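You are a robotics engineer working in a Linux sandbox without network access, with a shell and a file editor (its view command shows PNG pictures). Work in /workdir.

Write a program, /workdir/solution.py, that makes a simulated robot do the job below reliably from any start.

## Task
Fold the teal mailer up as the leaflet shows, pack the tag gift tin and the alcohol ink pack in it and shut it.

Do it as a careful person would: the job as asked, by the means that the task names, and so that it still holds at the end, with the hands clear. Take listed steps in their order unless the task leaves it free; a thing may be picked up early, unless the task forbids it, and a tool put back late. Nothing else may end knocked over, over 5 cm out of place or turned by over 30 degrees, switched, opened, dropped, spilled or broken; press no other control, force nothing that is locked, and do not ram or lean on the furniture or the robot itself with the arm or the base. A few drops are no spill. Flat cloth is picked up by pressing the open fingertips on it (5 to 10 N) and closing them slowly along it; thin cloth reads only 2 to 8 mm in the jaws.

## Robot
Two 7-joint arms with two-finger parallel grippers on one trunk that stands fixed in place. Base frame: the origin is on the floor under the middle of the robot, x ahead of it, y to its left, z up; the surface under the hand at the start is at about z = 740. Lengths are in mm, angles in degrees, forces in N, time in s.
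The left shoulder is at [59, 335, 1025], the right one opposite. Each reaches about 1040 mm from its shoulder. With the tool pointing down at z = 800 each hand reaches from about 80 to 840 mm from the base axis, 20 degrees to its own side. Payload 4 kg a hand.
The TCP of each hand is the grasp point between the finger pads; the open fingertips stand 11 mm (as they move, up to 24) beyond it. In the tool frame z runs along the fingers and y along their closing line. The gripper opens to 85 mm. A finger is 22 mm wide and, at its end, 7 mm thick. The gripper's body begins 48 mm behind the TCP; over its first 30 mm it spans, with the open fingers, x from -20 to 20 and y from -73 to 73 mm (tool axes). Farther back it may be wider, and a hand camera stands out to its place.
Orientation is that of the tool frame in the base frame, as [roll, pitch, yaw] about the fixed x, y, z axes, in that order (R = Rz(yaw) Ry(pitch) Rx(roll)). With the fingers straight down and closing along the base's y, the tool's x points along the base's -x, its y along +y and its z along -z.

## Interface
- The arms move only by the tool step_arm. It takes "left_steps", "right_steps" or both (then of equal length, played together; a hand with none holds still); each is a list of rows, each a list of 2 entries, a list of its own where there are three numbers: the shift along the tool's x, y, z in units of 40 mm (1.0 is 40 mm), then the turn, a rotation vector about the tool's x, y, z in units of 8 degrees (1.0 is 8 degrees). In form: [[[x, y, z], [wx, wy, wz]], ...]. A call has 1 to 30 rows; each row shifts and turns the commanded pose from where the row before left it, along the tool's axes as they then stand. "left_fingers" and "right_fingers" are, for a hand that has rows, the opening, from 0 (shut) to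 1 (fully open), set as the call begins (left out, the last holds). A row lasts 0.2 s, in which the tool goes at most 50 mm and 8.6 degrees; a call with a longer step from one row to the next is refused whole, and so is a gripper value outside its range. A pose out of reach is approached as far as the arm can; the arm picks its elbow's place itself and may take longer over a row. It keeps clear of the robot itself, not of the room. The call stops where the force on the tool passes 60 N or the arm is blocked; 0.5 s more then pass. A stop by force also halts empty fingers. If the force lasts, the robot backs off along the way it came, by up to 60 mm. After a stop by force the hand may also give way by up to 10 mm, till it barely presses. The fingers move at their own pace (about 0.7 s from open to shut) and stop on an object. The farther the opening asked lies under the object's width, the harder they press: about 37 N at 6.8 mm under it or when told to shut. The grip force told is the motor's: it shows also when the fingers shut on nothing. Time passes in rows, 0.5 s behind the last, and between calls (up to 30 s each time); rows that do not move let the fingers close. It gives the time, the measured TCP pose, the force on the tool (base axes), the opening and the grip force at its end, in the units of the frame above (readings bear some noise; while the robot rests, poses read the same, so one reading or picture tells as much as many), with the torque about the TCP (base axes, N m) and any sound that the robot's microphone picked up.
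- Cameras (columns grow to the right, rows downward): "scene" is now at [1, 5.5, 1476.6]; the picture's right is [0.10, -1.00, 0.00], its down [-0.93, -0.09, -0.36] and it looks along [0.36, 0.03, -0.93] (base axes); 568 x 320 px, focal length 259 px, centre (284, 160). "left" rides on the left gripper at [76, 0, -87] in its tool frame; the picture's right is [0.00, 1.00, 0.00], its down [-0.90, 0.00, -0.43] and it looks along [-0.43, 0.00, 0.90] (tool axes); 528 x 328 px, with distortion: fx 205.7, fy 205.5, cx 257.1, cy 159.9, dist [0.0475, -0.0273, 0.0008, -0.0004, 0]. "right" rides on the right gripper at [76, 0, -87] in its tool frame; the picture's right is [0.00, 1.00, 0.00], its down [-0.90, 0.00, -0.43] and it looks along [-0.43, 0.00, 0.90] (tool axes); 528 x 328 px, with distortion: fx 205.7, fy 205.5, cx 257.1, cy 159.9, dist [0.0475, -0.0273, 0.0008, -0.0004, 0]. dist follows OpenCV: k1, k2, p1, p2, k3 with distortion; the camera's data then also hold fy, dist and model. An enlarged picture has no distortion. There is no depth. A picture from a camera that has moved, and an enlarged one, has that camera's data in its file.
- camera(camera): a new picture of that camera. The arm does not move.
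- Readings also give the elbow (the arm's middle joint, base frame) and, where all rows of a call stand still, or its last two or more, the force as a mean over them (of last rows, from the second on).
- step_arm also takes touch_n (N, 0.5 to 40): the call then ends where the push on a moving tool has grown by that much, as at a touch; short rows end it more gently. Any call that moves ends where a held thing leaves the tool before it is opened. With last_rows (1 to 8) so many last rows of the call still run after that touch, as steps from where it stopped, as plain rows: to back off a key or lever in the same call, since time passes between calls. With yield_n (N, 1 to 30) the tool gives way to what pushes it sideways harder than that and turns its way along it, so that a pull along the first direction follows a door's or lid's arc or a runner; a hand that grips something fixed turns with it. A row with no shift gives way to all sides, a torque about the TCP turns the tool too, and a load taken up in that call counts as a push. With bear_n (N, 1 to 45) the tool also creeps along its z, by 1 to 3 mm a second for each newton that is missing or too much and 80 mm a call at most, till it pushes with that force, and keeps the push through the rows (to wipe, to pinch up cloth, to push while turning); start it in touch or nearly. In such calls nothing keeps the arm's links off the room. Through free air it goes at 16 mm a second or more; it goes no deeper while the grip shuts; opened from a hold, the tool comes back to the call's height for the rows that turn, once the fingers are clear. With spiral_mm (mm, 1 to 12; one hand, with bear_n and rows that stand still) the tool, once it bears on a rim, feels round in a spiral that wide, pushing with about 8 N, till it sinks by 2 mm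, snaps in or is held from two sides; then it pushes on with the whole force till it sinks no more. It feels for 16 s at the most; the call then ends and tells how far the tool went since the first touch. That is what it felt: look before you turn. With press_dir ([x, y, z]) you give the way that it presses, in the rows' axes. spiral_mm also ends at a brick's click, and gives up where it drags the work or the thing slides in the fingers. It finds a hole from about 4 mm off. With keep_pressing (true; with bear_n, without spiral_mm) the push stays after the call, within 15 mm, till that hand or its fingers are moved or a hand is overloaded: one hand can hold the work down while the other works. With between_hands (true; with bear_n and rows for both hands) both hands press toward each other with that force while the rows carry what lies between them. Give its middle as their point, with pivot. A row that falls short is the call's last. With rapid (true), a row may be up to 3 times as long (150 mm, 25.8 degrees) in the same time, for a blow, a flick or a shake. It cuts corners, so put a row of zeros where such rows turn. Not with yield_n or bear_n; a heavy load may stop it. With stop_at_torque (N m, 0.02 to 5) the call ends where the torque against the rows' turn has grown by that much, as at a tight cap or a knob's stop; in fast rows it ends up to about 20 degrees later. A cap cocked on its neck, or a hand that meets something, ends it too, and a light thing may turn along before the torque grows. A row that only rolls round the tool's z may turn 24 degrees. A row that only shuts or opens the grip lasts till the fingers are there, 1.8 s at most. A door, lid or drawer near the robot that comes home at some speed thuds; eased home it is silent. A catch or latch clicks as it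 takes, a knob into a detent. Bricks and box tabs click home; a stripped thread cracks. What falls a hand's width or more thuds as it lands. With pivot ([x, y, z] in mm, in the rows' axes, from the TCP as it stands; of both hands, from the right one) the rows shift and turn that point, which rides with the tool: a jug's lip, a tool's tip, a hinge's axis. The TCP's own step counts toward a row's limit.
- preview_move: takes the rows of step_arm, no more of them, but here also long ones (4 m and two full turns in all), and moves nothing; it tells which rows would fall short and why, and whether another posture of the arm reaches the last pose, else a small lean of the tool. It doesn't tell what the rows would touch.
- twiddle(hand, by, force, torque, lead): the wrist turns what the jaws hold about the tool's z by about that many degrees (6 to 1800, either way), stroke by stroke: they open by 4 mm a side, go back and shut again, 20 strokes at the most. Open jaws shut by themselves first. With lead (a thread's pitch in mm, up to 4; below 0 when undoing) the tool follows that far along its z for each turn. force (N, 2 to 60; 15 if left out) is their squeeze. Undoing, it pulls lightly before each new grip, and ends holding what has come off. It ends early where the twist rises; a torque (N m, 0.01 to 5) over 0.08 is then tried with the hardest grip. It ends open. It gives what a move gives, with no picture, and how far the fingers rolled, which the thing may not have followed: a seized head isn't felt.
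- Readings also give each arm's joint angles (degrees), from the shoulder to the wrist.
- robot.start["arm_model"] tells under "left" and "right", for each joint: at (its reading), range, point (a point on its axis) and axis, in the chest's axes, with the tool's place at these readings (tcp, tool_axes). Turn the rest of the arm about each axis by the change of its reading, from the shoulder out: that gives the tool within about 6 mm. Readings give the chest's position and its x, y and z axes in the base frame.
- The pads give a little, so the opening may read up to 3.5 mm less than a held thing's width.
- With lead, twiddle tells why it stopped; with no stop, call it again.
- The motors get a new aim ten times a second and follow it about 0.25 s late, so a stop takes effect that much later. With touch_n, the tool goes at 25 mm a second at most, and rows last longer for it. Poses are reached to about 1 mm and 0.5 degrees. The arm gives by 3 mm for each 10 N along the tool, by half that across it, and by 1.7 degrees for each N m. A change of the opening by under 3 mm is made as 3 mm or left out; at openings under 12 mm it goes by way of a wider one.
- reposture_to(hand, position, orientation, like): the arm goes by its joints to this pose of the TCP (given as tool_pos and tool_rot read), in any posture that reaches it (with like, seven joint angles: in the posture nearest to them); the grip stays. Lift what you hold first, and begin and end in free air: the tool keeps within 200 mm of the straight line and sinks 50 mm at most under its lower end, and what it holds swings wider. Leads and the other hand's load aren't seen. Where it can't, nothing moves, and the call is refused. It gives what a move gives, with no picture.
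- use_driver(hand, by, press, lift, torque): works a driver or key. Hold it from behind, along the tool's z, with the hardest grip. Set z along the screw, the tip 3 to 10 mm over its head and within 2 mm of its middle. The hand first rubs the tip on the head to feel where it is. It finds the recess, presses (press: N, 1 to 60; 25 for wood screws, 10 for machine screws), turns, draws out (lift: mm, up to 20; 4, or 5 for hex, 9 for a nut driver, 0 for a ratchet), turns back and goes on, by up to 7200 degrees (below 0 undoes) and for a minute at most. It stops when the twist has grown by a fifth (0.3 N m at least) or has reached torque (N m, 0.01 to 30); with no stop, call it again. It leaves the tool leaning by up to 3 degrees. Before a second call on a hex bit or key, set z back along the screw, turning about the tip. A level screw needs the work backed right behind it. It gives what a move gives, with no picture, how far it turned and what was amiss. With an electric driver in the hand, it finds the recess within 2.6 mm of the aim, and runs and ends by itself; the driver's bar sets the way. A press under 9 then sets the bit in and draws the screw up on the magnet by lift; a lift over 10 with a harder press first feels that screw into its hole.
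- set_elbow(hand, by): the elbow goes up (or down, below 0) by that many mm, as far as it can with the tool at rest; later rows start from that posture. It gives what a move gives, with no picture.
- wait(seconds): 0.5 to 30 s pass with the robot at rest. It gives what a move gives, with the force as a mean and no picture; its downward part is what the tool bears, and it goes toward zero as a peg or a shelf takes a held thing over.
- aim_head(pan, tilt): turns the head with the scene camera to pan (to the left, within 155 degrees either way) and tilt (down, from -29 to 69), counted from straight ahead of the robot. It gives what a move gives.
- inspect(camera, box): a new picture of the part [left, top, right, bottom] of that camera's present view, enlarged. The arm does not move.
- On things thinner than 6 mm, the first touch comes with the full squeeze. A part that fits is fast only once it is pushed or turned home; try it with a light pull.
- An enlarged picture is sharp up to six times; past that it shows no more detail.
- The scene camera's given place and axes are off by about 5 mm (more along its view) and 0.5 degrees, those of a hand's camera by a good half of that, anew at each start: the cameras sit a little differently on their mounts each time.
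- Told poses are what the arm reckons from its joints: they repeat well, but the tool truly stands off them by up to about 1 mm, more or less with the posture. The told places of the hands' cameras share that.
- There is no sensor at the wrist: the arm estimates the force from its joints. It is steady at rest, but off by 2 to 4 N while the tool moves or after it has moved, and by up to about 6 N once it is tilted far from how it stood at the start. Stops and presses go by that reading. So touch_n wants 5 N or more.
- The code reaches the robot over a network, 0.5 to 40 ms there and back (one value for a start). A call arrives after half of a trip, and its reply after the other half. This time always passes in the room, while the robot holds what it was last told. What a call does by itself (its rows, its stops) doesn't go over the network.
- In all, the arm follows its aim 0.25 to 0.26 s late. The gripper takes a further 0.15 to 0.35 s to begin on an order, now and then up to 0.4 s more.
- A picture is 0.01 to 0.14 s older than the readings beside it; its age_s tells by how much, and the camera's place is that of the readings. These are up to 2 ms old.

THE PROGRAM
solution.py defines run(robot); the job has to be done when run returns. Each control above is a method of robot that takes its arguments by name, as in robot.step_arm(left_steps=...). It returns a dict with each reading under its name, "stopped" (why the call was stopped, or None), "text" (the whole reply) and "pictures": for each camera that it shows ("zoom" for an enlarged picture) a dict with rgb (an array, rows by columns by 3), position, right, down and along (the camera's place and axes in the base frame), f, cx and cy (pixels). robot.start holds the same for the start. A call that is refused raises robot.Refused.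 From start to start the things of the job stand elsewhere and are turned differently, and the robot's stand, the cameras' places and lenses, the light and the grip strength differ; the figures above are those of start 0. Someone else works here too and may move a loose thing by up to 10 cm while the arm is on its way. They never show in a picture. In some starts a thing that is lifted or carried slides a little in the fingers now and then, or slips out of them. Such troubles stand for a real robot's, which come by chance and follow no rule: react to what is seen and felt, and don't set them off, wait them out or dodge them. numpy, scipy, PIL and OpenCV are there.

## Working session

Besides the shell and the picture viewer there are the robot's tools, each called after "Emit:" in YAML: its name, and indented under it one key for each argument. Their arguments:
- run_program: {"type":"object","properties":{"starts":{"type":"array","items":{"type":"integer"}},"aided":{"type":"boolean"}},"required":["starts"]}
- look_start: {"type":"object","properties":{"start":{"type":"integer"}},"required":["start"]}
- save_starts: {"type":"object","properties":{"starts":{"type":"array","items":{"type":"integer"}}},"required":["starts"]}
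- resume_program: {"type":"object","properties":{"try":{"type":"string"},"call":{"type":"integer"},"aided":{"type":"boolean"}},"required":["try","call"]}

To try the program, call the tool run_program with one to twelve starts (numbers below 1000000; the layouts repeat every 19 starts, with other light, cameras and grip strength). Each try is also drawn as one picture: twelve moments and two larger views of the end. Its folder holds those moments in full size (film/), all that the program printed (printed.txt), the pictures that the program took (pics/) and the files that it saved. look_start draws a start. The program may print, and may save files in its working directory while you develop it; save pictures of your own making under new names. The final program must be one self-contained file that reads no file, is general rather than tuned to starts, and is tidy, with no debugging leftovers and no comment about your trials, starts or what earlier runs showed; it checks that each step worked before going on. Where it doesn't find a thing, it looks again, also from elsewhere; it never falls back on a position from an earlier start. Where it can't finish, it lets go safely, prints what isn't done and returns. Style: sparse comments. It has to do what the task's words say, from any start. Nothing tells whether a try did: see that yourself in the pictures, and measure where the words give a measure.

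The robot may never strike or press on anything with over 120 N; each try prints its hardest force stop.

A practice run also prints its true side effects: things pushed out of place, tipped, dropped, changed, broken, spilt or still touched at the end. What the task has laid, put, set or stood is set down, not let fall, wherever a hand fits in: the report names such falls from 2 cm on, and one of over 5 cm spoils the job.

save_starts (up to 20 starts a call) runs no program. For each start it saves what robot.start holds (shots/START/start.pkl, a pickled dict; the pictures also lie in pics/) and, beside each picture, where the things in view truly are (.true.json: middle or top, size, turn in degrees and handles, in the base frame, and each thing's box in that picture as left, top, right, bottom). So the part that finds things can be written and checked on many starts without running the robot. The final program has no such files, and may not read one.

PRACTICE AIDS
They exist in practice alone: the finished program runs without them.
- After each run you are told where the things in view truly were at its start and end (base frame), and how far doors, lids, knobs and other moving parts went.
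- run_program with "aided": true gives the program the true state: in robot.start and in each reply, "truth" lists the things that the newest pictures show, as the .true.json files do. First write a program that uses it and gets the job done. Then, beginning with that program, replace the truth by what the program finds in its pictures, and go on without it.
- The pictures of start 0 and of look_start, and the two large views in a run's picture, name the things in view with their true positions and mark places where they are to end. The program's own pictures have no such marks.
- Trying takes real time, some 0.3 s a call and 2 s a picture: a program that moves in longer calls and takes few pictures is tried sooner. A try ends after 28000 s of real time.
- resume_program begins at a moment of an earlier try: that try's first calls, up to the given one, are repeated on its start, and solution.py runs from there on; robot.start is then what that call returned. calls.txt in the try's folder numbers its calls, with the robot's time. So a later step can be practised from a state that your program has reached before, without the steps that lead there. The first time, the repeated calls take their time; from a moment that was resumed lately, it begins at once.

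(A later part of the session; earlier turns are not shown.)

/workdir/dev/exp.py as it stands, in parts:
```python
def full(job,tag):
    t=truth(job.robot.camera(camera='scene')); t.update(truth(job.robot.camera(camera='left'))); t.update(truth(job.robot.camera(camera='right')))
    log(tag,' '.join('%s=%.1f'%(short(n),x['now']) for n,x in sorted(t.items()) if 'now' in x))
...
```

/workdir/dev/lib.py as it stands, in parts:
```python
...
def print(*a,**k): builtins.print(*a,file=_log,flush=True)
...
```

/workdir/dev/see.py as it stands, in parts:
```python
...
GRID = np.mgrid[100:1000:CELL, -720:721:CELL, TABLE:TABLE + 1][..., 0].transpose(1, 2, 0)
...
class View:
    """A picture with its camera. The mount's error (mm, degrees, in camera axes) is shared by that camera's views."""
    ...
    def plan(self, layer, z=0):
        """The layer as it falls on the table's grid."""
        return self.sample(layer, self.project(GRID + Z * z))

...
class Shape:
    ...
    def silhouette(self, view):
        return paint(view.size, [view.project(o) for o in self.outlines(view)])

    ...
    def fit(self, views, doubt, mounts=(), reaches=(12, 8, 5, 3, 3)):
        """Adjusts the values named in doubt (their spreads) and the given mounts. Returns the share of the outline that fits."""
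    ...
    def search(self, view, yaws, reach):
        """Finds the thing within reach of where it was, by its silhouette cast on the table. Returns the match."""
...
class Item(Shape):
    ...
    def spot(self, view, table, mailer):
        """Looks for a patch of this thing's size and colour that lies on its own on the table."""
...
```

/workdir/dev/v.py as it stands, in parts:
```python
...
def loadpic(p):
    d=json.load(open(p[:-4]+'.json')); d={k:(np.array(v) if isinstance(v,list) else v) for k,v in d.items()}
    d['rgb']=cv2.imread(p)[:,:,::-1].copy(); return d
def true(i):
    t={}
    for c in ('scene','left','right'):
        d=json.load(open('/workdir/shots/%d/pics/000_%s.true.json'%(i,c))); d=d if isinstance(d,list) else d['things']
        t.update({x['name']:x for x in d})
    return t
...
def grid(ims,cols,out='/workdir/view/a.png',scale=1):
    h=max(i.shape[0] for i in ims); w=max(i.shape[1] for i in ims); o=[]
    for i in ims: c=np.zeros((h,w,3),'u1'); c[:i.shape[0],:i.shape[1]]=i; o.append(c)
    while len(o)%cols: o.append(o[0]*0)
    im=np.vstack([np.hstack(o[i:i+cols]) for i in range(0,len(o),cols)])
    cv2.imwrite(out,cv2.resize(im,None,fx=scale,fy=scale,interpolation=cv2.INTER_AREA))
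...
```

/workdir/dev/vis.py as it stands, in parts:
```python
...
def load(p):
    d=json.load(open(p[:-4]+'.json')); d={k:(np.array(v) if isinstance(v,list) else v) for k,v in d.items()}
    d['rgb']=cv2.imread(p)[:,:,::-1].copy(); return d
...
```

View /workdir/runs/084_start123/film.png

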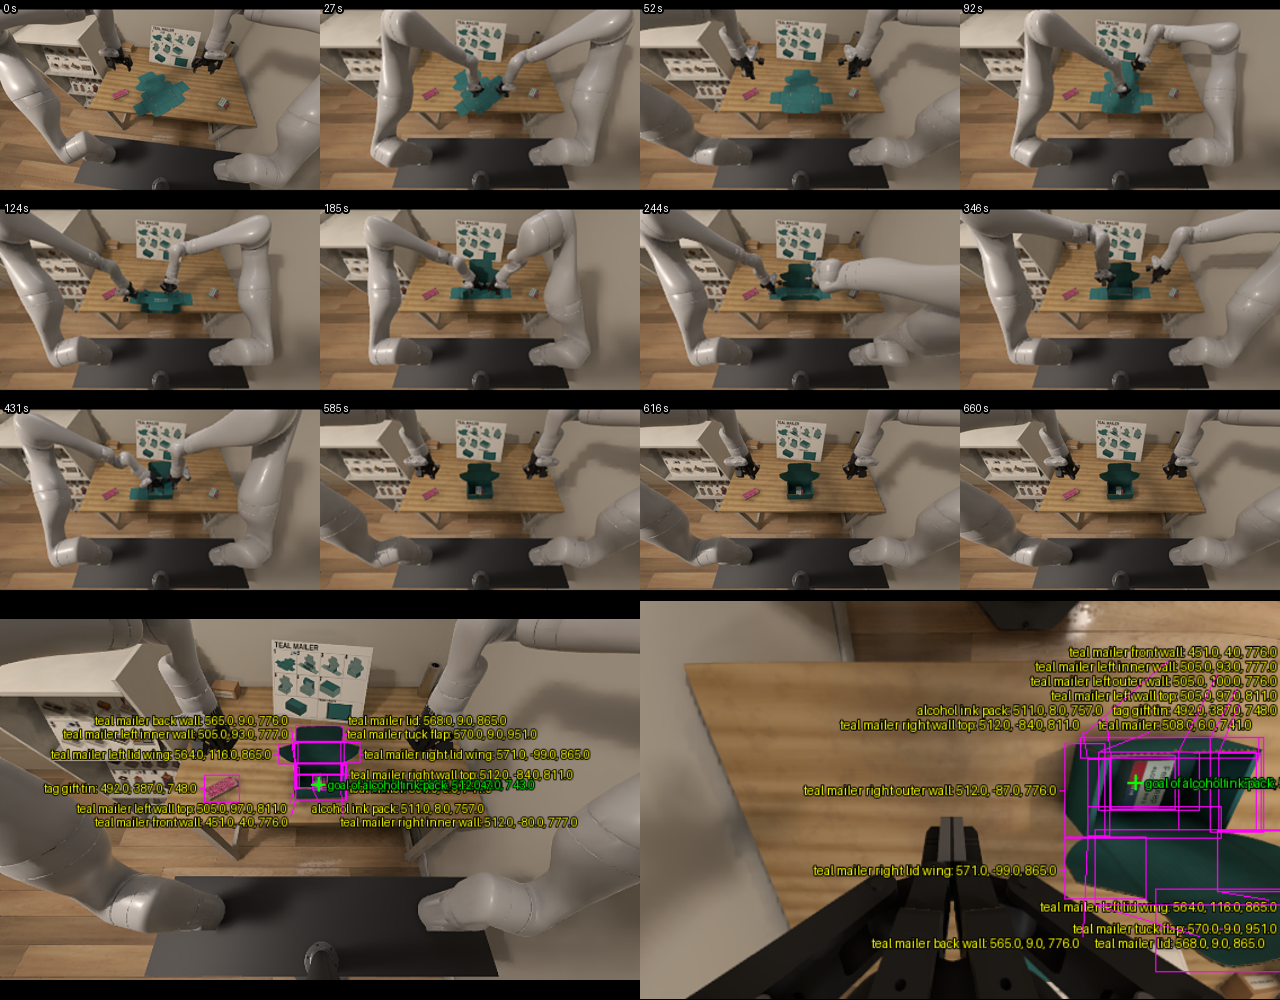

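View /workdir/runs/084_start123/pics/469_left.png

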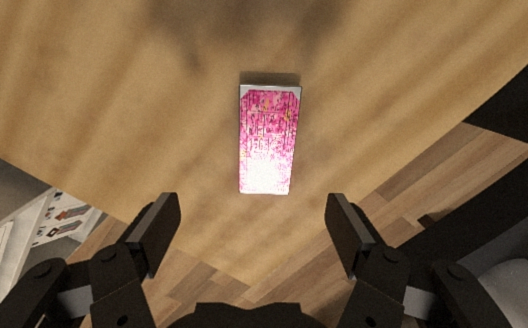

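```bash
cd /workdir && cat runs/084_start123/pics/469_left.json; ls dev; cat dev/vv.py; cat dev/mk; cat dev/dbg.py
```

```text
{"position": [551.5, 335.2, 949.9], "right": [-0.7792, -0.6269, 0.0046], "down": [-0.5635, 0.7037, 0.4329], "along": [-0.2747, 0.3347, -0.9014], "f": 205.7, "cx": 257.1, "cy": 159.9, "fy": 205.5, "dist": [0.0475, -0.0273, 0.0008, -0.0004, 0], "model": "radial", "age_s": 0.019}core.py
core_old.py
dbg.py
dbg_old.py
e1.py
e2.py
e3.py
e4.py
e5.py
e6.py
ed.py
exp.py
final_083.py
g
g2.py
geo.py
head.py
job.py
job_old.py
kin.py
lg
lib.py
mk
r.py
see.py
sh.py
v.py
vis.py
vv.py
# vv.py RUN n [n...]: overlays of the fitted model
exec(open('/workdir/dev/v.py').read())
def loadv(run,n):
    d=pickle.load(open(sorted(glob.glob('/workdir/runs/%s*'%run))[0]+'/v_%02d.pkl'%n,'rb'))
    d['views']=[View({**p,'rgb':cv2.imdecode(p['rgb'],1)},m) for p,m in zip(d['pics'],d['mounts'])]; return d
NAMES={'front':'front wall','back':'back wall','lid':'lid','tuck':'tuck flap'}
for _h in HANDS: NAMES.update({_h+' '+a:_h+' '+b for a,b in (('front ear','front ear'),('back ear','back ear'),('wing','lid wing'),('wall','outer wall'),('top','wall top'),('inner','inner wall'))})
def tvals(d):
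    t=d['truth']; v={n:t['teal mailer '+k]['now'] for n,k in NAMES.items() if 'teal mailer '+k in t}
    if 'teal mailer' in t: m=t['teal mailer']; v.update(x=m['centre'][0],y=m['centre'][1],yaw=m['yaw'])
    return v
if __name__=='__main__' and len(sys.argv)>2:
    ims=[]
    for n in sys.argv[2:]:
        d=loadv(sys.argv[1],int(n)); M=Mailer(); M.values.update(d['values'])
        for v in d['views']:
            im=overlay(M,v,1.5 if v.size[1]<600 else 1); s=min(790/im.shape[1],490/im.shape[0]); ims.append(cv2.resize(im,None,fx=s,fy=s,interpolation=cv2.INTER_AREA))
    grid(ims,2 if len(ims)<5 else 3,scale=1 if len(ims)<5 else .75)
#!/usr/bin/env python3
"""mk [last]  |  mk RUN first [last]  |  mk final"""
import sys,glob,pickle,zlib,base64,re
a=sys.argv[1:]; R=lambda n:open('/workdir/dev/%s.py'%n).read()
if a==['final']:
    s=R('head')+R('core')+R('see')+R('job'); s=''.join(l for l in s.splitlines(True) if not l.rstrip().endswith('#D'))
else:
    state,first,last='','finding','shutting'
    if a and a[0][0].isdigit():
        d=sorted(glob.glob('/workdir/runs/%s*'%a[0]))[0]; first=a[1]; last=a[2] if len(a)>2 else last
        st=pickle.load(open([f for f in glob.glob(d+'/s_*.pkl') if first.replace(' ','_') in f.split('/')[-1]][0],'rb')); st['over'].pop('rgb')
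        state=base64.b64encode(zlib.compress(pickle.dumps(st))).decode()
        c=[l.split() for l in open(d+'/calls.txt') if l[0].isdigit()]
        print(d.split('/')[-1],'t',st['t'],'call',[x for x in c if abs(float(x[1])-st['t'])<0.07 and x[3] not in('camera','inspect')][-1:])
    elif a: last=a[0]
    s=R('core')+R('see')+R('dbg')+R('job')+'\nSTATE,FIRST,LAST=%r,%r,%r\n'%(state,first,last)
open('/workdir/solution.py','w').write(s); compile(s,'solution.py','exec')


import builtins, pickle, sys, json
np.set_printoptions(precision=1, suppress=True, linewidth=200)
_log=open('log.txt','w'); NCALL=[0]; EL={}; SEEN={}
def log(*a): builtins.print(*a,file=_log,flush=True)
def trace(r):
    NCALL[0]+=1
    if REC and 'q1' not in REC[-1]:
        REC[-1].update(q1={h:r[h+'_joint angles'] for h in HANDS},el={h:r[h+'_elbow'] for h in HANDS},t1=r['clock'],stopped=r['stopped'])
        with open('rec.pkl','ab') as f: pickle.dump(REC[-1],f)
    for h in HANDS:
        if abs(r[h+'_elbow'][1])>470 and abs(r[h+'_elbow'][1]-EL.get(h,0))>15: log('  ELBOW t=%.1f'%r['clock'],h,np.array(r[h+'_elbow'])); EL[h]=r[h+'_elbow'][1]
    for l in r['text'].split('\n'):
        if not any(l.startswith(k) for k in ('clock','left_','right_','left joints','right joints','chest','head','truth','stops so far')) and 'as far as the arm can: row 1' not in l: log('  TEXT t=%.1f'%r['clock'],l[:200])
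def truth(r): return {t['name']:t for t in r.get('truth',[])} if not isinstance(r.get('truth'),dict) else {t['name']:t for t in r['truth']['things']}
def short(n): return ''.join(w[0] for w in n.split()[2:]).upper() if n not in('teal mailer lid',) else 'LID'
def tframe(t): m=t['teal mailer']; return Frame(m['centre'][0],m['centre'][1],m['yaw'])
def joints(a,h): log('   J',h,np.array(a.last[h+'_joint angles']).round().astype(int),'el',np.array(a.last[h+'_elbow']).round().astype(int))
def show(a,F,tag,hs=HANDS):
    log(tag,'t=%.1f'%a.last['clock'],*['| %s e%s F%s w%.1f j%.0f,%.0f'%(h[0],(a.measured(h)-a.aim[h])[:3]@F.R,a.force(h)@F.R,a.opening(h),*a.last[h+'_joint angles'][5:]) for h in hs])
def angles(a,F,tag,cams=('right',),hs=()):
    t={}
    if 'truth' not in a.last: return show(a,F,tag,hs)
    for c in cams: t.update(truth(a.robot.camera(camera=c)))
    s=' '.join(('%s=%.0f' if abs(x['now'])>5 else '%s=%.1f')%(short(n),x['now']) for n,x in sorted(t.items()) if 'now' in x and abs(x['now']-SEEN.get(n,0))>1.5)
    SEEN.update({n:x['now'] for n,x in t.items() if 'now' in x and abs(x['now']-SEEN.get(n,0))>1.5})
    if 'teal mailer' in t:
        m=t['teal mailer']; s+=' M%s y%d t%d'%(F.local(m['centre']),m['yaw'],m['tilt'])
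    log(' >>',tag,'t=%.1f'%a.last['clock'],s,*['| %s e%s F%s'%(h[0],(a.measured(h)-a.aim[h])[:3]@F.R,a.force(h)@F.R) for h in hs]); return {short(n):x['now'] for n,x in t.items() if 'now' in x}
from scipy.spatial import cKDTree
def _box(x0,x1,y0,y1,z0,z1,s=4):
    g=[np.linspace(a,b,max(2,int(abs(b-a)/s)+1)) for a,b in((x0,x1),(y0,y1),(z0,z1))]
    P=np.stack(np.meshgrid(*g,indexing='ij'),-1); m=np.zeros(P.shape[:3],bool)
    m[[0,-1]]=1;m[:,[0,-1]]=1;m[:,:,[0,-1]]=1; return P[m]
def cyl(r,z0,z1):
    a,z=np.meshgrid(np.linspace(0,6.28,50),np.arange(z0,z1,5)); return np.stack([r*np.cos(a),r*np.sin(a),z],-1).reshape(-1,3)
def _hand(w=0):
    f=w/85; tip=24.2-13.2*f**2.5; o=w/2; P=[]
    for s in (1,-1):
        P+=[_box(-11,11,s*o,s*(o+7),tip-6,tip),_box(-11,11,s*o,s*(o+12),tip-37,tip-6)]
        for z in np.arange(-85,tip-29,4):
            y=np.interp(z,[-85,-65,-50,-25,-15,-5],[42,62,55,38,25,12])*(1-f)+f*np.interp(z,[-85,-65,-48,-35,-20],[42,66,74,70,55])
            x=13 if z>-30 else 19.5
            P.append(_box(-x,x,s*(0 if z<-48 else o*(z+48)/(tip+19)),s*y,z,z+.1))
    P+=[cyl(38,-140,-85),cyl(46,-300,-140),_box(65,98,-14,14,-115,-83),_box(37,70,-10,10,-120,-105),_box(37,78,-50,50,-170,-138)]
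    return np.vstack(P)
_HC={}
REC=[]
def watch(a,paths,grip):
    REC.append(dict(t=a.last['clock'],paths={h:np.array([a.aim[h],*p]) for h,p in paths.items()},q0={h:a.last[h+'_joint angles'] for h in paths}))
    n=max(map(len,paths.values())); best=(1e9,0)
    for i in sorted({*range(0,n,2),n-1}):
        P=[]
        for h in HANDS:
            w=int(round(grip.get(h,a.opening(h))/17))*17
            if w not in _HC: _HC[w]=_hand(w)[::3]
            q=paths[h][i] if h in paths else a.aim[h]; P.append(_HC[w]@tool_axes(*q[3:]).T+q[:3])
        if np.linalg.norm(P[0].mean(0)-P[1].mean(0))<330: best=min(best,(cKDTree(P[0]).query(P[1],distance_upper_bound=25)[0].min(),i))
    if best[0]<1.5: log('  NEAR t=%.1f hands %.0f mm at row %d/%d'%(a.last['clock'],*best,n))
def keep(tag,r):
    pickle.dump(dict(pics=r['pictures'],truth=truth(r),**{k:r[k] for k in r if k.endswith(('_pos','_rot','_width'))}),open('d_%s.pkl'%tag,'wb'))

TR={}; NV=[0]
NAMES={'front':'front wall','back':'back wall','lid':'lid','tuck':'tuck flap'}
for _h in HANDS: NAMES.update({_h+' '+a:_h+' '+b for a,b in (('front ear','front ear'),('back ear','back ear'),('wing','lid wing'),('wall','outer wall'),('top','wall top'),('inner','inner wall'))})
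def note(r): TR.update(truth(r))
def compare(j,views,share,known):
    v=j.mailer.values; s=''; NV[0]+=1
    pickle.dump(dict(pics=[{**w.picture,'rgb':cv2.imencode('.png',w.picture['rgb'])[1]} for w in views],mounts=[w.mount.copy() for w in views],known=known,values=dict(v),truth=dict(TR)),open('v_%02d.pkl'%NV[0],'wb'))
    if 'teal mailer' in TR:
        m=TR['teal mailer']; s+=' err %.0f %.0f %.1f'%(v['x']-m['centre'][0],v['y']-m['centre'][1],wrap(v['yaw']-m['yaw']))
    for n in NAMES:
        t=TR.get('teal mailer '+NAMES[n],{}).get('now'); k=short('a b '+NAMES[n]) if n!='lid' else 'LID'
        if abs(v[n]-SEEN.get('v'+n,0))>4 or (t is not None and abs(t-v[n])>4 and abs(t-v[n]-SEEN.get('e'+n,0))>2):
            s+=' %s=%.0f'%(k,v[n])+('' if t is None else '/%.0f'%t); SEEN['v'+n]=v[n]; SEEN['e'+n]=0 if t is None else t-v[n]
    log('  V%d t=%.0f q%.2f (%.0f %.0f %.1f)'%(NV[0],j.arms.last['clock'],share,v['x'],v['y'],v['yaw'])+s); TR.clear()
def compare_item(it):
    t=TR.get(it.name); log('  item',it.name,it.frame.o[:2],'%.0f'%it.values['yaw'],'' if t is None else 'err %s %.0f'%(it.frame.o[:2]-t['centre'][:2],wrap(it.values['yaw']-t['yaw'],180))); TR.clear()
def begin(j,name):
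    log('==',name,'t=%.1f'%j.arms.last['clock'])
    if j.box is None: return
    F=lambda f:[*map(float,f.o[:2]),float(f.yaw)]
    pickle.dump(dict(t=j.arms.last['clock'],aim=j.arms.aim,mounts=j.mounts,values=j.mailer.values,box=F(j.box),over=j.overview.picture,table=j.table,first=F(j.first_place),work=F(j.work_place),turning=j.turning_place),open('s_%s.pkl'%name.replace(' ','_'),'wb'))
def pick_steps(j,steps):
    names=[n[0] for n in steps]; f=lambda k:[i for i,n in enumerate(names) if k in n][0]
    if STATE:
        import base64,zlib
        d=pickle.loads(zlib.decompress(base64.b64decode(STATE))); j.arms.aim=d['aim']; j.mounts=d['mounts']; j.mailer.values=d['values']; j.box=Frame(*d['box'])
        j.overview=View({**d['over'],'rgb':np.zeros((320,568,3),'u1')},j.mounts['scene']); j.table=d['table']; j.first_place=Frame(*d['first']); j.work_place=Frame(*d['work']); j.turning_place=d['turning']
    return steps[f(FIRST):f(LAST)+1]
```

```bash
cd /workdir && cat dev/v.py; cat dev/ed.py; cat dev/lg; grep -n "#D" dev/job.py dev/see.py dev/core.py | cut -c1-170; ls shots | tr '\n' ' '; ls shots/0; python3 - <<'E'
import json,glob,collections
c=collections.Counter()
for f in glob.glob('/workdir/shots/*/pics/*scene.true.json')+glob.glob('/workdir/shots/*/*scene.true.json'):
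    d=json.load(open(f)); d=d['things'] if isinstance(d,dict) else d
    for t in d:
        if not t['name'].startswith('teal'): c[t['name']]+=1
print(c)
E
```

```text
import sys,os,json,pickle,glob,time
exec(open('/workdir/dev/core.py').read()+open('/workdir/dev/see.py').read())
np.set_printoptions(precision=2,suppress=True,linewidth=200)
def loadpic(p):
    d=json.load(open(p[:-4]+'.json')); d={k:(np.array(v) if isinstance(v,list) else v) for k,v in d.items()}
    d['rgb']=cv2.imread(p)[:,:,::-1].copy(); return d
def true(i):
    t={}
    for c in ('scene','left','right'):
        d=json.load(open('/workdir/shots/%d/pics/000_%s.true.json'%(i,c))); d=d if isinstance(d,list) else d['things']
        t.update({x['name']:x for x in d})
    return t
def overlay(shape,v,k=2,reach=3):
    im=cv2.resize(v.picture['rgb'][:,:,::-1],None,fx=k,fy=k,interpolation=cv2.INTER_CUBIC)
    for o in shape.outlines(v): cv2.polylines(im,[np.round(((v.project(o)+.5)*k-.5)*8).astype('i4')],True,(0,0,255),1,cv2.LINE_AA,3)
    for p in shape.edges(v,reach)[2]: cv2.circle(im,tuple(np.round(((p+.5)*k-.5)*8).astype(int)),10,(0,255,255),-1,cv2.LINE_AA,3)
    return im
def grid(ims,cols,out='/workdir/view/a.png',scale=1):
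    h=max(i.shape[0] for i in ims); w=max(i.shape[1] for i in ims); o=[]
    for i in ims: c=np.zeros((h,w,3),'u1'); c[:i.shape[0],:i.shape[1]]=i; o.append(c)
    while len(o)%cols: o.append(o[0]*0)
    im=np.vstack([np.hstack(o[i:i+cols]) for i in range(0,len(o),cols)])
    cv2.imwrite(out,cv2.resize(im,None,fx=scale,fy=scale,interpolation=cv2.INTER_AREA))
def classes(v):
    im=np.zeros(v.size+(3,),'u1'); im[v.wood]=(60,140,200); im[v.teal]=(160,160,0); return im
def ed(f,*pairs):
    p='/workdir/dev/%s.py'%f; s=open(p).read()
    for a,b in zip(pairs[::2],pairs[1::2]):
        assert s.count(a)==1,(s.count(a),a)
        s=s.replace(a,b)
    open(p,'w').write(s)
#!/bin/bash
# lg [run] [grep pattern]
n=$1; [ -z "$n" -o "$n" = "-" ] && n=$(ls /workdir/runs | sort -V | tail -1 | cut -d_ -f1)
for d in /workdir/runs/$n*; do echo "#### $(basename $d)"; grep -E "${2:-.}" $d/log.txt | cut -c1-230 | sed 's/  */ /g; s/\[ /[/g; s/ \]/]/g'; tail -8 $d/printed.txt; done
dev/job.py:51:            note(reply)  #D
dev/job.py:56:        note(reply)  #D
dev/job.py:70:            compare(self, views, share, known)  #D
dev/job.py:102:        log('  contains', item.name, round(area))  #D
dev/job.py:120:        compare(self, views, share, {}); log('  mounts', *self.mounts.values())  #D
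dev/job.py:136:        log('  table', edge, back, sides[[0, -1]], 'places', self.turning_place, self.first_place.o, self.work_place.o)  #D
dev/job.py:182:                joints(self.arms, hand)  #D
dev/job.py:206:        show(self.arms, self.box, 'hold', [hand])  #D
dev/job.py:230:                log('STUCK', trouble)  #D
dev/job.py:267:            log('  pry %s dz %.1f up %.1f lag %.1f depth %.1f' % (name, dz, self.lag(hand)[2] - 3, self.lag(hand) @ normal, depth))  #D
dev/job.py:270:            angles(self.arms, self.box, 'pried', [hand], [hand])  #D
dev/job.py:292:            compare_item(item)  #D
dev/job.py:296:                    compare_item(item)  #D
dev/job.py:307:        log('  grip', self.arms.opening(hand), self.arms.last[hand + '_grip_force'])  #D
dev/job.py:316:            show(self.arms, self.box, 'down %.0f' % z, [hand])  #D
dev/job.py:335:            log('  room for', item.name, View.sample(free, cells(corners)).min())  #D
dev/job.py:350:            log('  spot', spot, cam, self.arms.aim[hand][3])  #D
dev/job.py:389:        joints(self.arms, 'left'); joints(self.arms, 'right')  #D
dev/job.py:397:        show(self.arms, self.box, 'touch')  #D
dev/job.py:400:        show(self.arms, self.box, 'shoved'); joints(self.arms, 'left'); joints(self.arms, 'right')  #D
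dev/job.py:465:        angles(self.arms, self.box, 'over', ['right'], ['right'])  #D
dev/job.py:483:        angles(self.arms, self.box, 'over', ['right'], ['right'])  #D
dev/job.py:511:            angles(self.arms, self.box, 'over', [hand], [hand])  #D
dev/job.py:526:        log('  pinch', name, self.arms.opening(hand))  #D
dev/job.py:538:        begin(self, 'roll ' + hand)  #D
dev/job.py:552:        angles(self.arms, self.box, 180, [hand], [hand])  #D
dev/job.py:594:        log('  landed', self.lag(hand), grip)  #D
dev/job.py:597:        angles(self.arms, self.box, 'press', [hand], [hand])  #D
dev/job.py:603:            angles(self.arms, self.box, home, [hand], HANDS)  #D
dev/job.py:605:            angles(self.arms, self.box, home + 2, [hand], HANDS)  #D
dev/job.py:686:        angles(self.arms, self.box, 34, ['scene'], HANDS); joints(self.arms, 'left'); joints(self.arms, 'right')  #D
dev/job.py:697:        angles(self.arms, self.box, 89, ['scene'], HANDS)  #D
dev/job.py:699:        angles(self.arms, self.box, 52, ['scene'], HANDS)  #D
dev/job.py:720:        angles(self.arms, self.box, 'in', ['scene'], HANDS)  #D
dev/job.py:724:        angles(self.arms, self.box, 74, ['scene'], HANDS)  #D
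dev/job.py:727:        angles(self.arms, self.box, 97, ['scene'], HANDS)  #D
dev/job.py:750:    steps = pick_steps(job, steps)  #D
dev/job.py:752:        begin(job, name)  #D
dev/job.py:757:    begin(job, 'end')  #D
dev/see.py:233:        log('  stays %.2f q%.2f' % (1 - view.wood[self.silhouette(view) > 0].mean(), share), self.frame.o - before)  #D
dev/core.py:139:            t0 = self.last['clock']; joints(self, hand)  #D
dev/core.py:141:            trace(self.last); log('  set_elbow t=%.1f %.1f s' % (t0, self.last['clock'] - t0), (self.measured(hand) - self.aim[hand])); joints(self, hand)
dev/core.py:151:        t0 = self.last['clock']  #D
dev/core.py:156:            log('  REFUSED reposture', hand, repr(sys.exc_info()[1])[:300]); joints(self, hand)  #D
dev/core.py:158:        trace(self.last); log('  reposture %.1f s' % (self.last['clock'] - t0)); joints(self, hand)  #D
dev/core.py:183:            watch(self, part, grip)  #D
dev/core.py:185:            trace(self.last)  #D
0 1 10 11 12 13 14 15 16 17 18 2 3 4 5 6 7 8 9 pics
start.pkl
Counter({'tag gift tin': 19, 'alcohol ink pack': 19, 'mailer leaflet': 2})
```

```bash
cd /workdir && echo "pack steps:" $(cat runs/*/log.txt 2>/dev/null | grep -c "== packing"); grep -H "STUCK" runs/0[6-8]*/log.txt | cut -c1-170 | tail -40; for d in runs/083_start1* runs/084*; do echo $d $(awk '$4=="camera"||$4=="inspect"' $d/calls.txt | wc -l) $(ls $d/pics | grep -c "scene.png"); done | tr '\n' ';'
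```

```text
pack steps: 37
runs/068_start13/log.txt:STUCK stopped in row 13 (right hand): the arm was blocked (upper arm on something outside); the commanded pose is now the measured one
runs/070_start10/log.txt:STUCK the front panel stands at 11 degrees
runs/072_start10/log.txt:STUCK stopped in row 3 (right hand): the force on the tool passed its limit at 74 N (the readings are from after the stop); the commanded pose is
runs/072_start13/log.txt:STUCK stopped in row 3 (right hand): the force on the tool passed its limit at 80 N (the readings are from after the stop); the commanded pose is
runs/073_start10/log.txt:STUCK the mailer is not seen where and how it should be
runs/075_start0/log.txt:STUCK the left wall panel stands at 36 degrees
runs/075_start1/log.txt:STUCK the right wall panel stands at 51 degrees
runs/075_start1/log.txt:STUCK the right wall panel stands at 51 degrees
runs/075_start1/log.txt:STUCK the right wall panel stands at 51 degrees
runs/075_start1/log.txt:STUCK the right wall panel stands at 51 degrees
runs/075_start2/log.txt:STUCK the left wall panel stands at 38 degrees
runs/075_start3/log.txt:STUCK the right wall panel stands at 48 degrees
runs/075_start3/log.txt:STUCK the left wall panel stands at 46 degrees
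runs/075_start5/log.txt:STUCK the right wall panel stands at 48 degrees
runs/075_start5/log.txt:STUCK the left wall panel stands at 48 degrees
runs/075_start7/log.txt:STUCK the right wall panel stands at 50 degrees
runs/075_start7/log.txt:STUCK the right wall panel stands at 51 degrees
runs/075_start7/log.txt:STUCK the right wall panel stands at 50 degrees
runs/075_start7/log.txt:STUCK the right wall panel stands at 50 degrees
runs/076_start1/log.txt:STUCK the left inner panel does not come up
runs/076_start1/log.txt:STUCK the left inner panel does not come up
runs/076_start1/log.txt:STUCK the left inner panel does not come up
runs/076_start1/log.txt:STUCK the left inner panel does not come up
runs/080_start1/log.txt:STUCK the fingers came down on the alcohol ink pack
runs/080_start11/log.txt:STUCK the left front ear panel stands at -1 degrees
runs/080_start11/log.txt:STUCK the left front ear is not between the fingers
runs/080_start11/log.txt:STUCK the left front ear is not between the fingers
runs/080_start11/log.txt:STUCK the left front ear is not between the fingers
runs/080_start4/log.txt:STUCK the tag gift tin is not held
runs/080_start7/log.txt:STUCK stopped in row 6 (right hand): the arm was blocked (upper arm on something outside); the commanded pose is now the measured one
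runs/080_start7/log.txt:STUCK stopped in row 7 (right hand): the arm was blocked (upper arm on something outside); the commanded pose is now the measured one
runs/080_start7/log.txt:STUCK stopped in row 7 (right hand): the arm was blocked (upper arm on something outside); the commanded pose is now the measured one
runs/080_start7/log.txt:STUCK stopped in row 7 (right hand): the arm was blocked (upper arm on something outside); the commanded pose is now the measured one
runs/082_start11/log.txt:STUCK the right inner panel does not come up
runs/082_start11/log.txt:STUCK the right inner panel does not come up
runs/082_start11/log.txt:STUCK the right inner panel does not come up
runs/082_start11/log.txt:STUCK the right inner panel does not come up
runs/082_start11/log.txt:STUCK the right inner panel does not come up
runs/082_start13/log.txt:STUCK stopped in row 12 (right hand): the held thing left the tool; the commanded pose is now the measured one
runs/082_start17/log.txt:STUCK a hand could not reach its place
runs/083_start106 129 6;runs/083_start107 148 7;runs/083_start108 144 6;runs/083_start109 172 6;runs/083_start110 150 6;runs/083_start111 150 7;runs/083_start112 151 8;runs/083_start113 137 6;runs/083_start114 145 6;runs/083_start115 161 7;runs/084_start116 158 6;runs/084_start117 139 6;runs/084_start118 141 6;runs/084_start119 141 6;runs/084_start120 175 8;runs/084_start121 131 6;runs/084_start122 153 6;runs/084_start123 143 10;runs/084_start124 146 8;
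```

```bash
cd /workdir && cat > dev/t_spot.py <<'E'
exec(open('/workdir/dev/v.py').read())
from multiprocessing import Pool
table=(GRID[...,0]>230)&(GRID[...,0]<680)&(abs(GRID[...,1])<560)
def work(p):
    v=View(loadpic(p),np.zeros(6)); out=[]
    hidden=cv2.dilate(cv2.morphologyEx(v.teal.astype('u1'),cv2.MORPH_OPEN,np.ones((7,7))),np.ones((5,5)))>0
    patches=cv2.morphologyEx((v.plan(v.wood|hidden,11)<0.5).astype('u1'),cv2.MORPH_OPEN,np.ones((3,3)))
    count,labels,stats,_=cv2.connectedComponentsWithStats(patches); pink=v.plan(v.pink,11)
    for k in range(1,count):
        area=stats[k,cv2.CC_STAT_AREA]*16; patch=labels==k
        if 2400<area<16000 and table[patch].mean()>.7:
            r=[p,*GRID[patch].mean(0)[:2],area,pink[patch].mean()]
            for size in ((74,55,28),(117,57,17)):
                it=Item('a',size,(0,1)); it.values.update(zip('xy',GRID[patch].mean(0)[:2])); it.search(v,np.arange(0,180,6),20)
                try: q=it.fit([v],dict(x=10,y=10,yaw=8),reaches=(5,3,3))
                except Exception as e: q=-1
                c=v.plan(it.silhouette(v)&~hidden,11)>.5
                r+=[q,(c&patch).sum()/(c|patch).sum()]
            out.append(r)
    return out
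ps=[p for p in sorted(glob.glob('/workdir/runs/08[34]*/pics/*.png')) if 'zoom' not in p]
print(len(ps))
cv2.setNumThreads(1)
with Pool(os.cpu_count()) as P: R=sum(P.map(work,ps,8),[])
pickle.dump(R,open('/workdir/dev/spot.pkl','wb')); print(len(R))
E
nproc; time python3 dev/t_spot.py
```

```text
2
1784
1021
real	1m44.893s
user	3m1.133s
sys	0m23.145s
```

```bash
cd /workdir && python3 - <<'E'
import pickle,numpy as np,cv2
R=pickle.load(open('dev/spot.pkl','rb'))
A=np.array([r[1:] for r in R]); sc=np.array(['scene' in r[0] for r in R])
im=np.full((620,1240,3),255,'u1')
for o,m in ((0,sc),(620,~sc)):
    for t in np.arange(0,1.01,.1):
        cv2.line(im,(o+10+int(t*600),10),(o+10+int(t*600),610),(220,220,220)); cv2.line(im,(o+10,610-int(t*600)),(o+610,610-int(t*600)),(220,220,220))
    for a in A[m]:
        c=(200,0,255) if a[3]>.35 else (0,160,255) if a[3]>.15 else (120,80,0)
        cv2.circle(im,(o+10+int(a[5]*600),610-int(a[7]*600)),2,c,-1)
cv2.imwrite('view/a.png',im)
for n,m in (('scene',sc),('hand',~sc)):
    for k,mm in (('tin',A[:,3]>.35),('ink',(A[:,3]<=.35)&(A[:,1]<0))):
        print(n,k,(m&mm).sum(),'inkq,inkIoU,tinq,tinIoU',[np.percentile(A[m&mm,c],[2,10,50,90,98]).round(2).tolist() for c in (4,5,6,7)])
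E
```

```text
scene tin 120 inkq,inkIoU,tinq,tinIoU [[0.33, 0.37, 0.43, 0.74, 0.81], [0.58, 0.59, 0.64, 0.73, 0.82], [0.44, 0.52, 0.64, 0.76, 0.82], [0.7, 0.71, 0.74, 0.8, 0.83]]
scene ink 105 inkq,inkIoU,tinq,tinIoU [[0.19, 0.68, 0.84, 0.91, 0.93], [0.38, 0.74, 0.81, 0.9, 0.91], [0.29, 0.35, 0.53, 0.61, 0.64], [0.36, 0.52, 0.59, 0.66, 0.67]]
hand tin 343 inkq,inkIoU,tinq,tinIoU [[0.13, 0.2, 0.47, 0.73, 0.76], [0.58, 0.6, 0.67, 0.74, 0.76], [0.28, 0.49, 0.75, 0.9, 0.93], [0.77, 0.84, 0.9, 0.95, 0.98]]
hand ink 378 inkq,inkIoU,tinq,tinIoU [[0.44, 0.73, 0.89, 0.93, 0.94], [0.74, 0.88, 0.93, 0.97, 0.98], [0.1, 0.2, 0.4, 0.54, 0.62], [0.45, 0.6, 0.64, 0.69, 0.75]]
```

View /workdir/view/a.png

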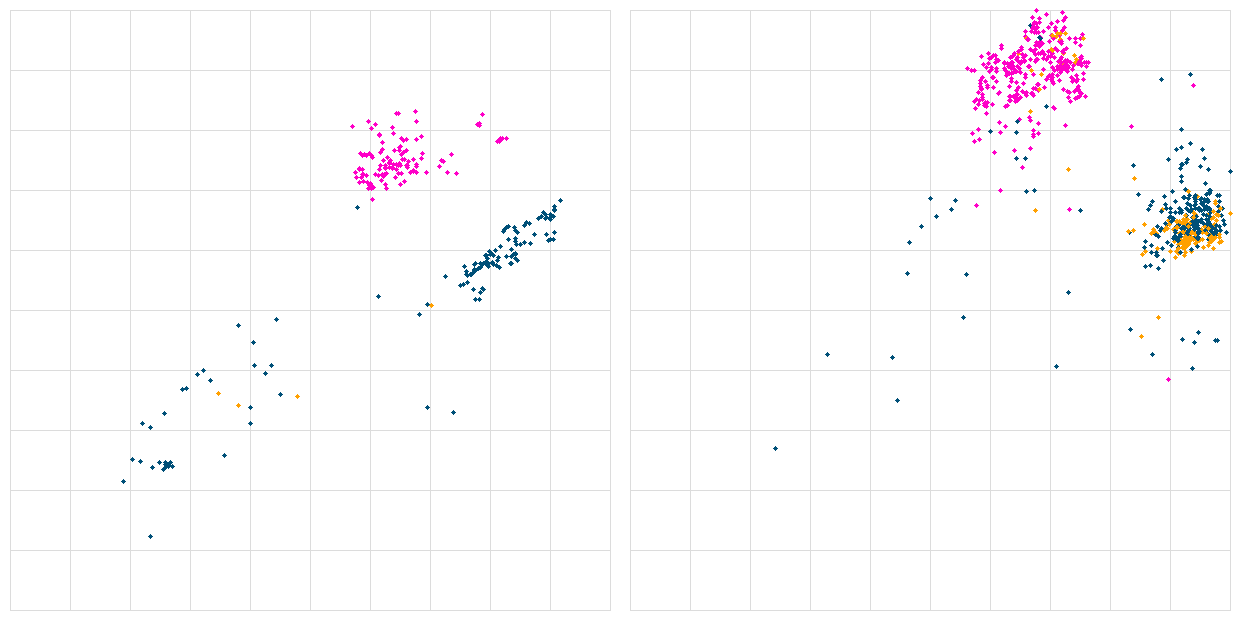

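```bash
cd /workdir && cat > dev/t_extra.py <<'E'
import glob,sys,cv2,numpy as np
exec(open('/workdir/dev/v.py').read())
ims=[]
for s in sys.argv[1:]:
    d=glob.glob('/workdir/runs/'+s)[0]
    ps=sorted(glob.glob(d+'/pics/*scene.png')); print(d[-12:],[p.split('/')[-1][:3] for p in ps], len(glob.glob(d+'/pics/*.png')), sorted(glob.glob(d+'/pics/*.png'))[-1][-13:])
    row=[]
    for p in ps[-5:]:
        im=cv2.imread(p)[40:240,100:468].copy(); cv2.putText(im,d[-3:]+' '+p.split('/')[-1][:3],(4,14),0,.5,(0,255,255)); row.append(im)
    ims+=row
grid(ims,5,scale=.85)
E
python3 dev/t_extra.py 083_start107 083_start111 083_start112 083_start115 084_start120 084_start124
```

```text
083_start107 ['000', '011', '018', '033', '441', '455', '482'] 151 549_right.png
083_start111 ['000', '011', '018', '036', '457', '472', '499'] 153 565_right.png
083_start112 ['000', '012', '019', '020', '039', '040', '458', '492'] 154 558_right.png
083_start115 ['000', '011', '018', '038', '450', '478', '511'] 164 578_right.png
084_start120 ['000', '011', '018', '034', '055', '056', '556', '585'] 178 654_right.png
084_start124 ['000', '011', '018', '019', '040', '041', '444', '472'] 149 539_right.png
```

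View /workdir/view/a.png

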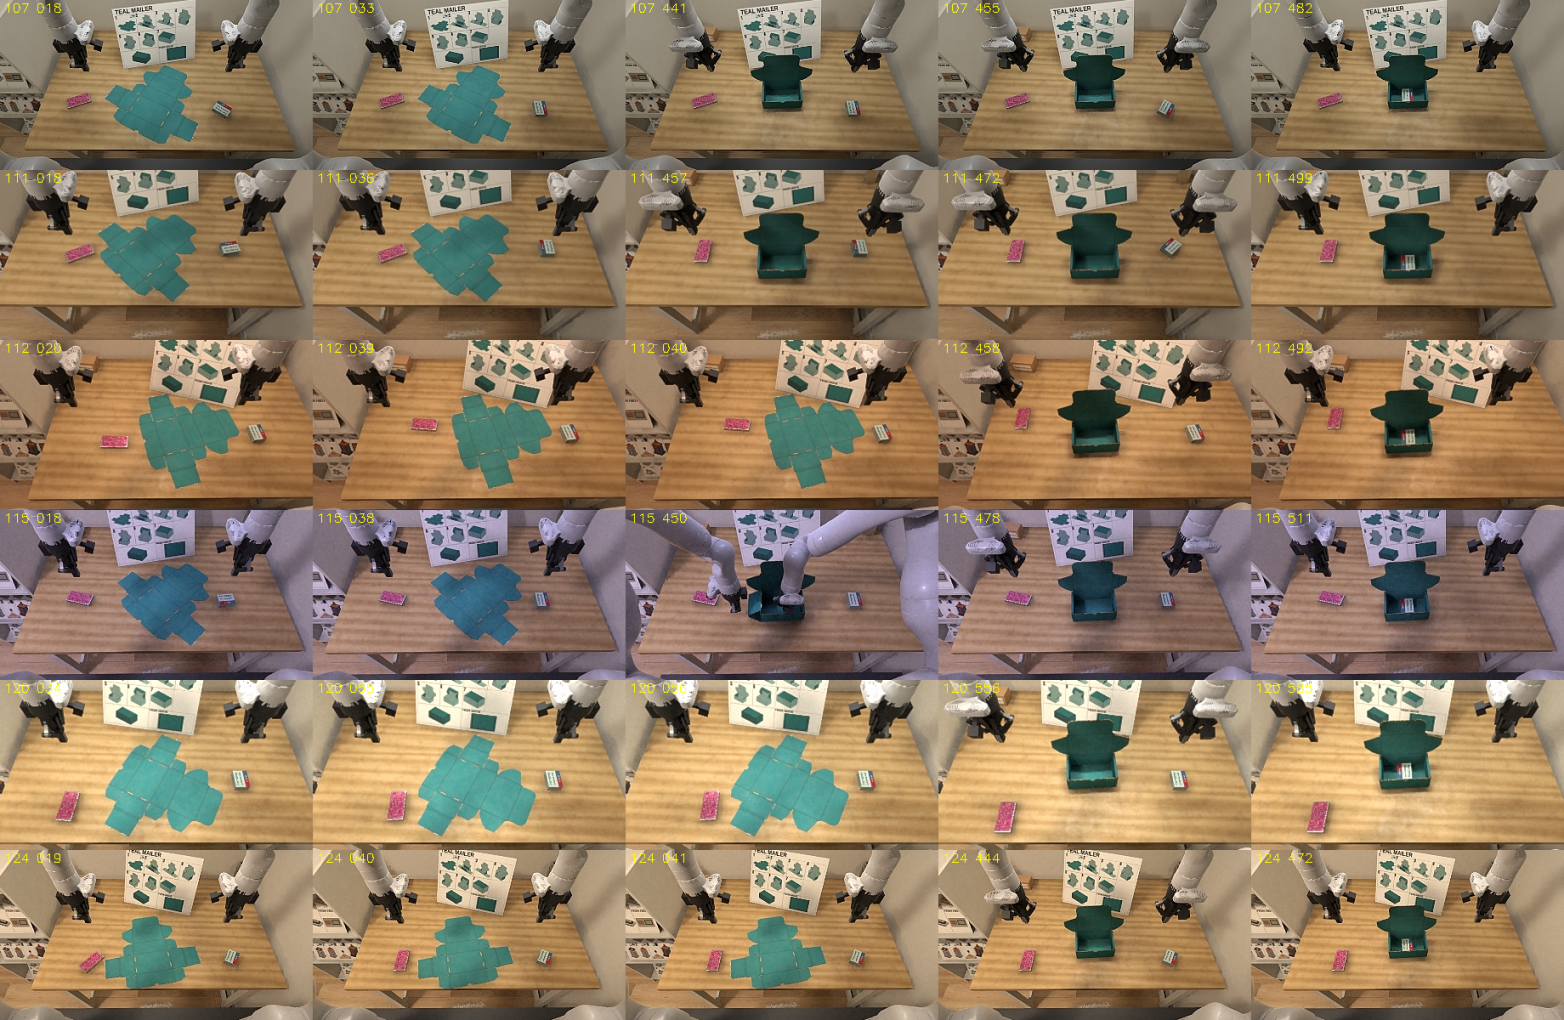

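```bash
cd /workdir && python3 - <<'E'
import glob
def seq(d,a,b):
    c=[l.split() for l in open(glob.glob('runs/'+d)[0]+'/calls.txt') if l[0].isdigit()]
    n=3; out=[]; t=0
    for x in c:
        k=x[3]; n+=1
        out.append((int(x[0]),'%s%.1f'%({'step_arm':'s','camera':'C','inspect':'Z'}.get(k,k),float(x[1])-t) if k not in('camera','inspect') else {'camera':'C','inspect':'Z'}[k])); t=float(x[1])
    print(d,' '.join(('[%d]'%i if i%10==0 else '')+s for i,s in out[a:b]))
seq('083_start107',392,445); seq('083_start111',405,460); seq('083_start112',15,50); seq('084_start120',15,60); seq('084_start124',15,50)
E
ls runs/083_start107/pics | grep png | awk -F_ '$1>436 && $1<470' | tr '\n' ' '; ls runs/083_start111/pics | grep png | awk -F_ '$1>452 && $1<480' | tr '\n' ' '
```

```text
083_start107 C C Z C s1.7 C s1.9 [400]C s5.3 s1.3 s2.1 s1.5 s5.0 Z C C Z [410]C s1.7 C s1.3 C s1.6 s2.1 s1.8 s4.5 Z [420]C s0.9 s3.4 s1.5 s1.2 s2.1 s2.5 s2.3 s3.1 Z [430]C C Z Z C C Z C s2.7 C [440]s1.2 C s1.5 s2.9 s1.7 s4.7
083_start111 C Z C C [410]Z C s1.8 C s1.3 C s5.3 s2.8 s2.6 s1.9 [420]s1.7 s5.4 Z C C Z C s2.2 C s1.3 [430]C s1.5 s2.7 s1.7 s4.9 Z C s1.1 s3.4 s1.5 [440]s1.1 s1.9 s2.5 s2.2 s3.1 Z C C Z Z [450]C C Z C s3.1 C s1.9 C s1.3 s2.1 [460]s1.9
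083_start112 C C C C [20]s1.7 C s1.3 C s1.0 s0.7 C s1.4 s1.9 s2.3 [30]s3.0 s0.9 s3.0 Z C C C C s1.8 C [40]s1.2 C s1.3 s2.3 s3.0 set_elbow1.6 s1.0 s1.5 s1.1 s2.0 [50]s2.9
084_start120 C C s2.5 C [20]s1.2 C s1.6 s2.1 s1.3 s1.5 s1.1 s2.0 s2.0 s2.9 [30]C s3.0 C s1.5 C s1.0 s5.3 C s1.3 s2.0 [40]s2.3 s2.9 s0.9 s2.9 Z C C C C s2.9 [50]C s1.2 C s1.3 s2.3 s1.5 s1.5 s1.2 s1.9 set_elbow0.9 [60]s1.5
084_start124 C C C s2.0 [20]C s1.1 C s1.3 s2.1 s1.9 s1.1 s1.5 s1.9 s1.5 [30]s5.5 s0.9 s2.9 Z C C C C s1.0 s0.7 [40]Z C C s2.4 C C s1.5 s0.9 s1.5 s2.5 [50]s1.5
437_left.png 438_right.png 439_zoom.png 441_scene.png 443_right.png 445_right.png 451_zoom.png 452_left.png 453_right.png 454_zoom.png 455_scene.png 457_right.png 459_right.png 464_zoom.png 465_left.png 453_zoom.png 454_left.png 455_right.png 456_zoom.png 457_scene.png 459_right.png 461_right.png 468_zoom.png 469_left.png 470_right.png 471_zoom.png 472_scene.png 474_right.png 476_right.png 
```

```bash
cd /workdir && ls runs/084_start120/pics | grep png | awk -F_ '$1>30 && $1<62' | tr '\n' ' '; ls runs/083_start112/pics | grep png | awk -F_ '$1>18 && $1<46' | tr '\n' ' '; cat > dev/pp.py <<'E'
exec(open('/workdir/dev/v.py').read())
ims=[]
for s in sys.argv[1:]:
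    d,ns=s.split(':')
    for n in ns.split(','):
        p=glob.glob('/workdir/runs/*%s/pics/%03d_*.png'%(d,int(n)))[0]; im=cv2.imread(p); im=cv2.resize(im,(396,246),interpolation=cv2.INTER_AREA); cv2.putText(im,d[-3:]+' '+p.split('/')[-1][:-4],(4,14),0,.5,(0,255,255)); ims.append(im)
grid(ims,4)
E
python3 dev/pp.py 083_start107:443,445,457,459 083_start111:459,461,474,476 084_start120:$(ls runs/084_start120/pics | grep "left.png" | awk -F_ '$1>34 && $1<62 {printf "%d,",$1}' | sed 's/,$//') 083_start112:$(ls runs/083_start112/pics | grep "left.png" | awk -F_ '$1>20 && $1<46 {printf "%d,",$1}' | sed 's/,$//')
```

```text
034_scene.png 036_left.png 038_left.png 043_left.png 052_zoom.png 053_left.png 054_right.png 055_scene.png 056_scene.png 058_left.png 060_left.png 019_scene.png 020_scene.png 022_left.png 024_left.png 027_left.png 036_zoom.png 037_left.png 038_right.png 039_scene.png 040_scene.png 042_left.png 044_left.png 
```

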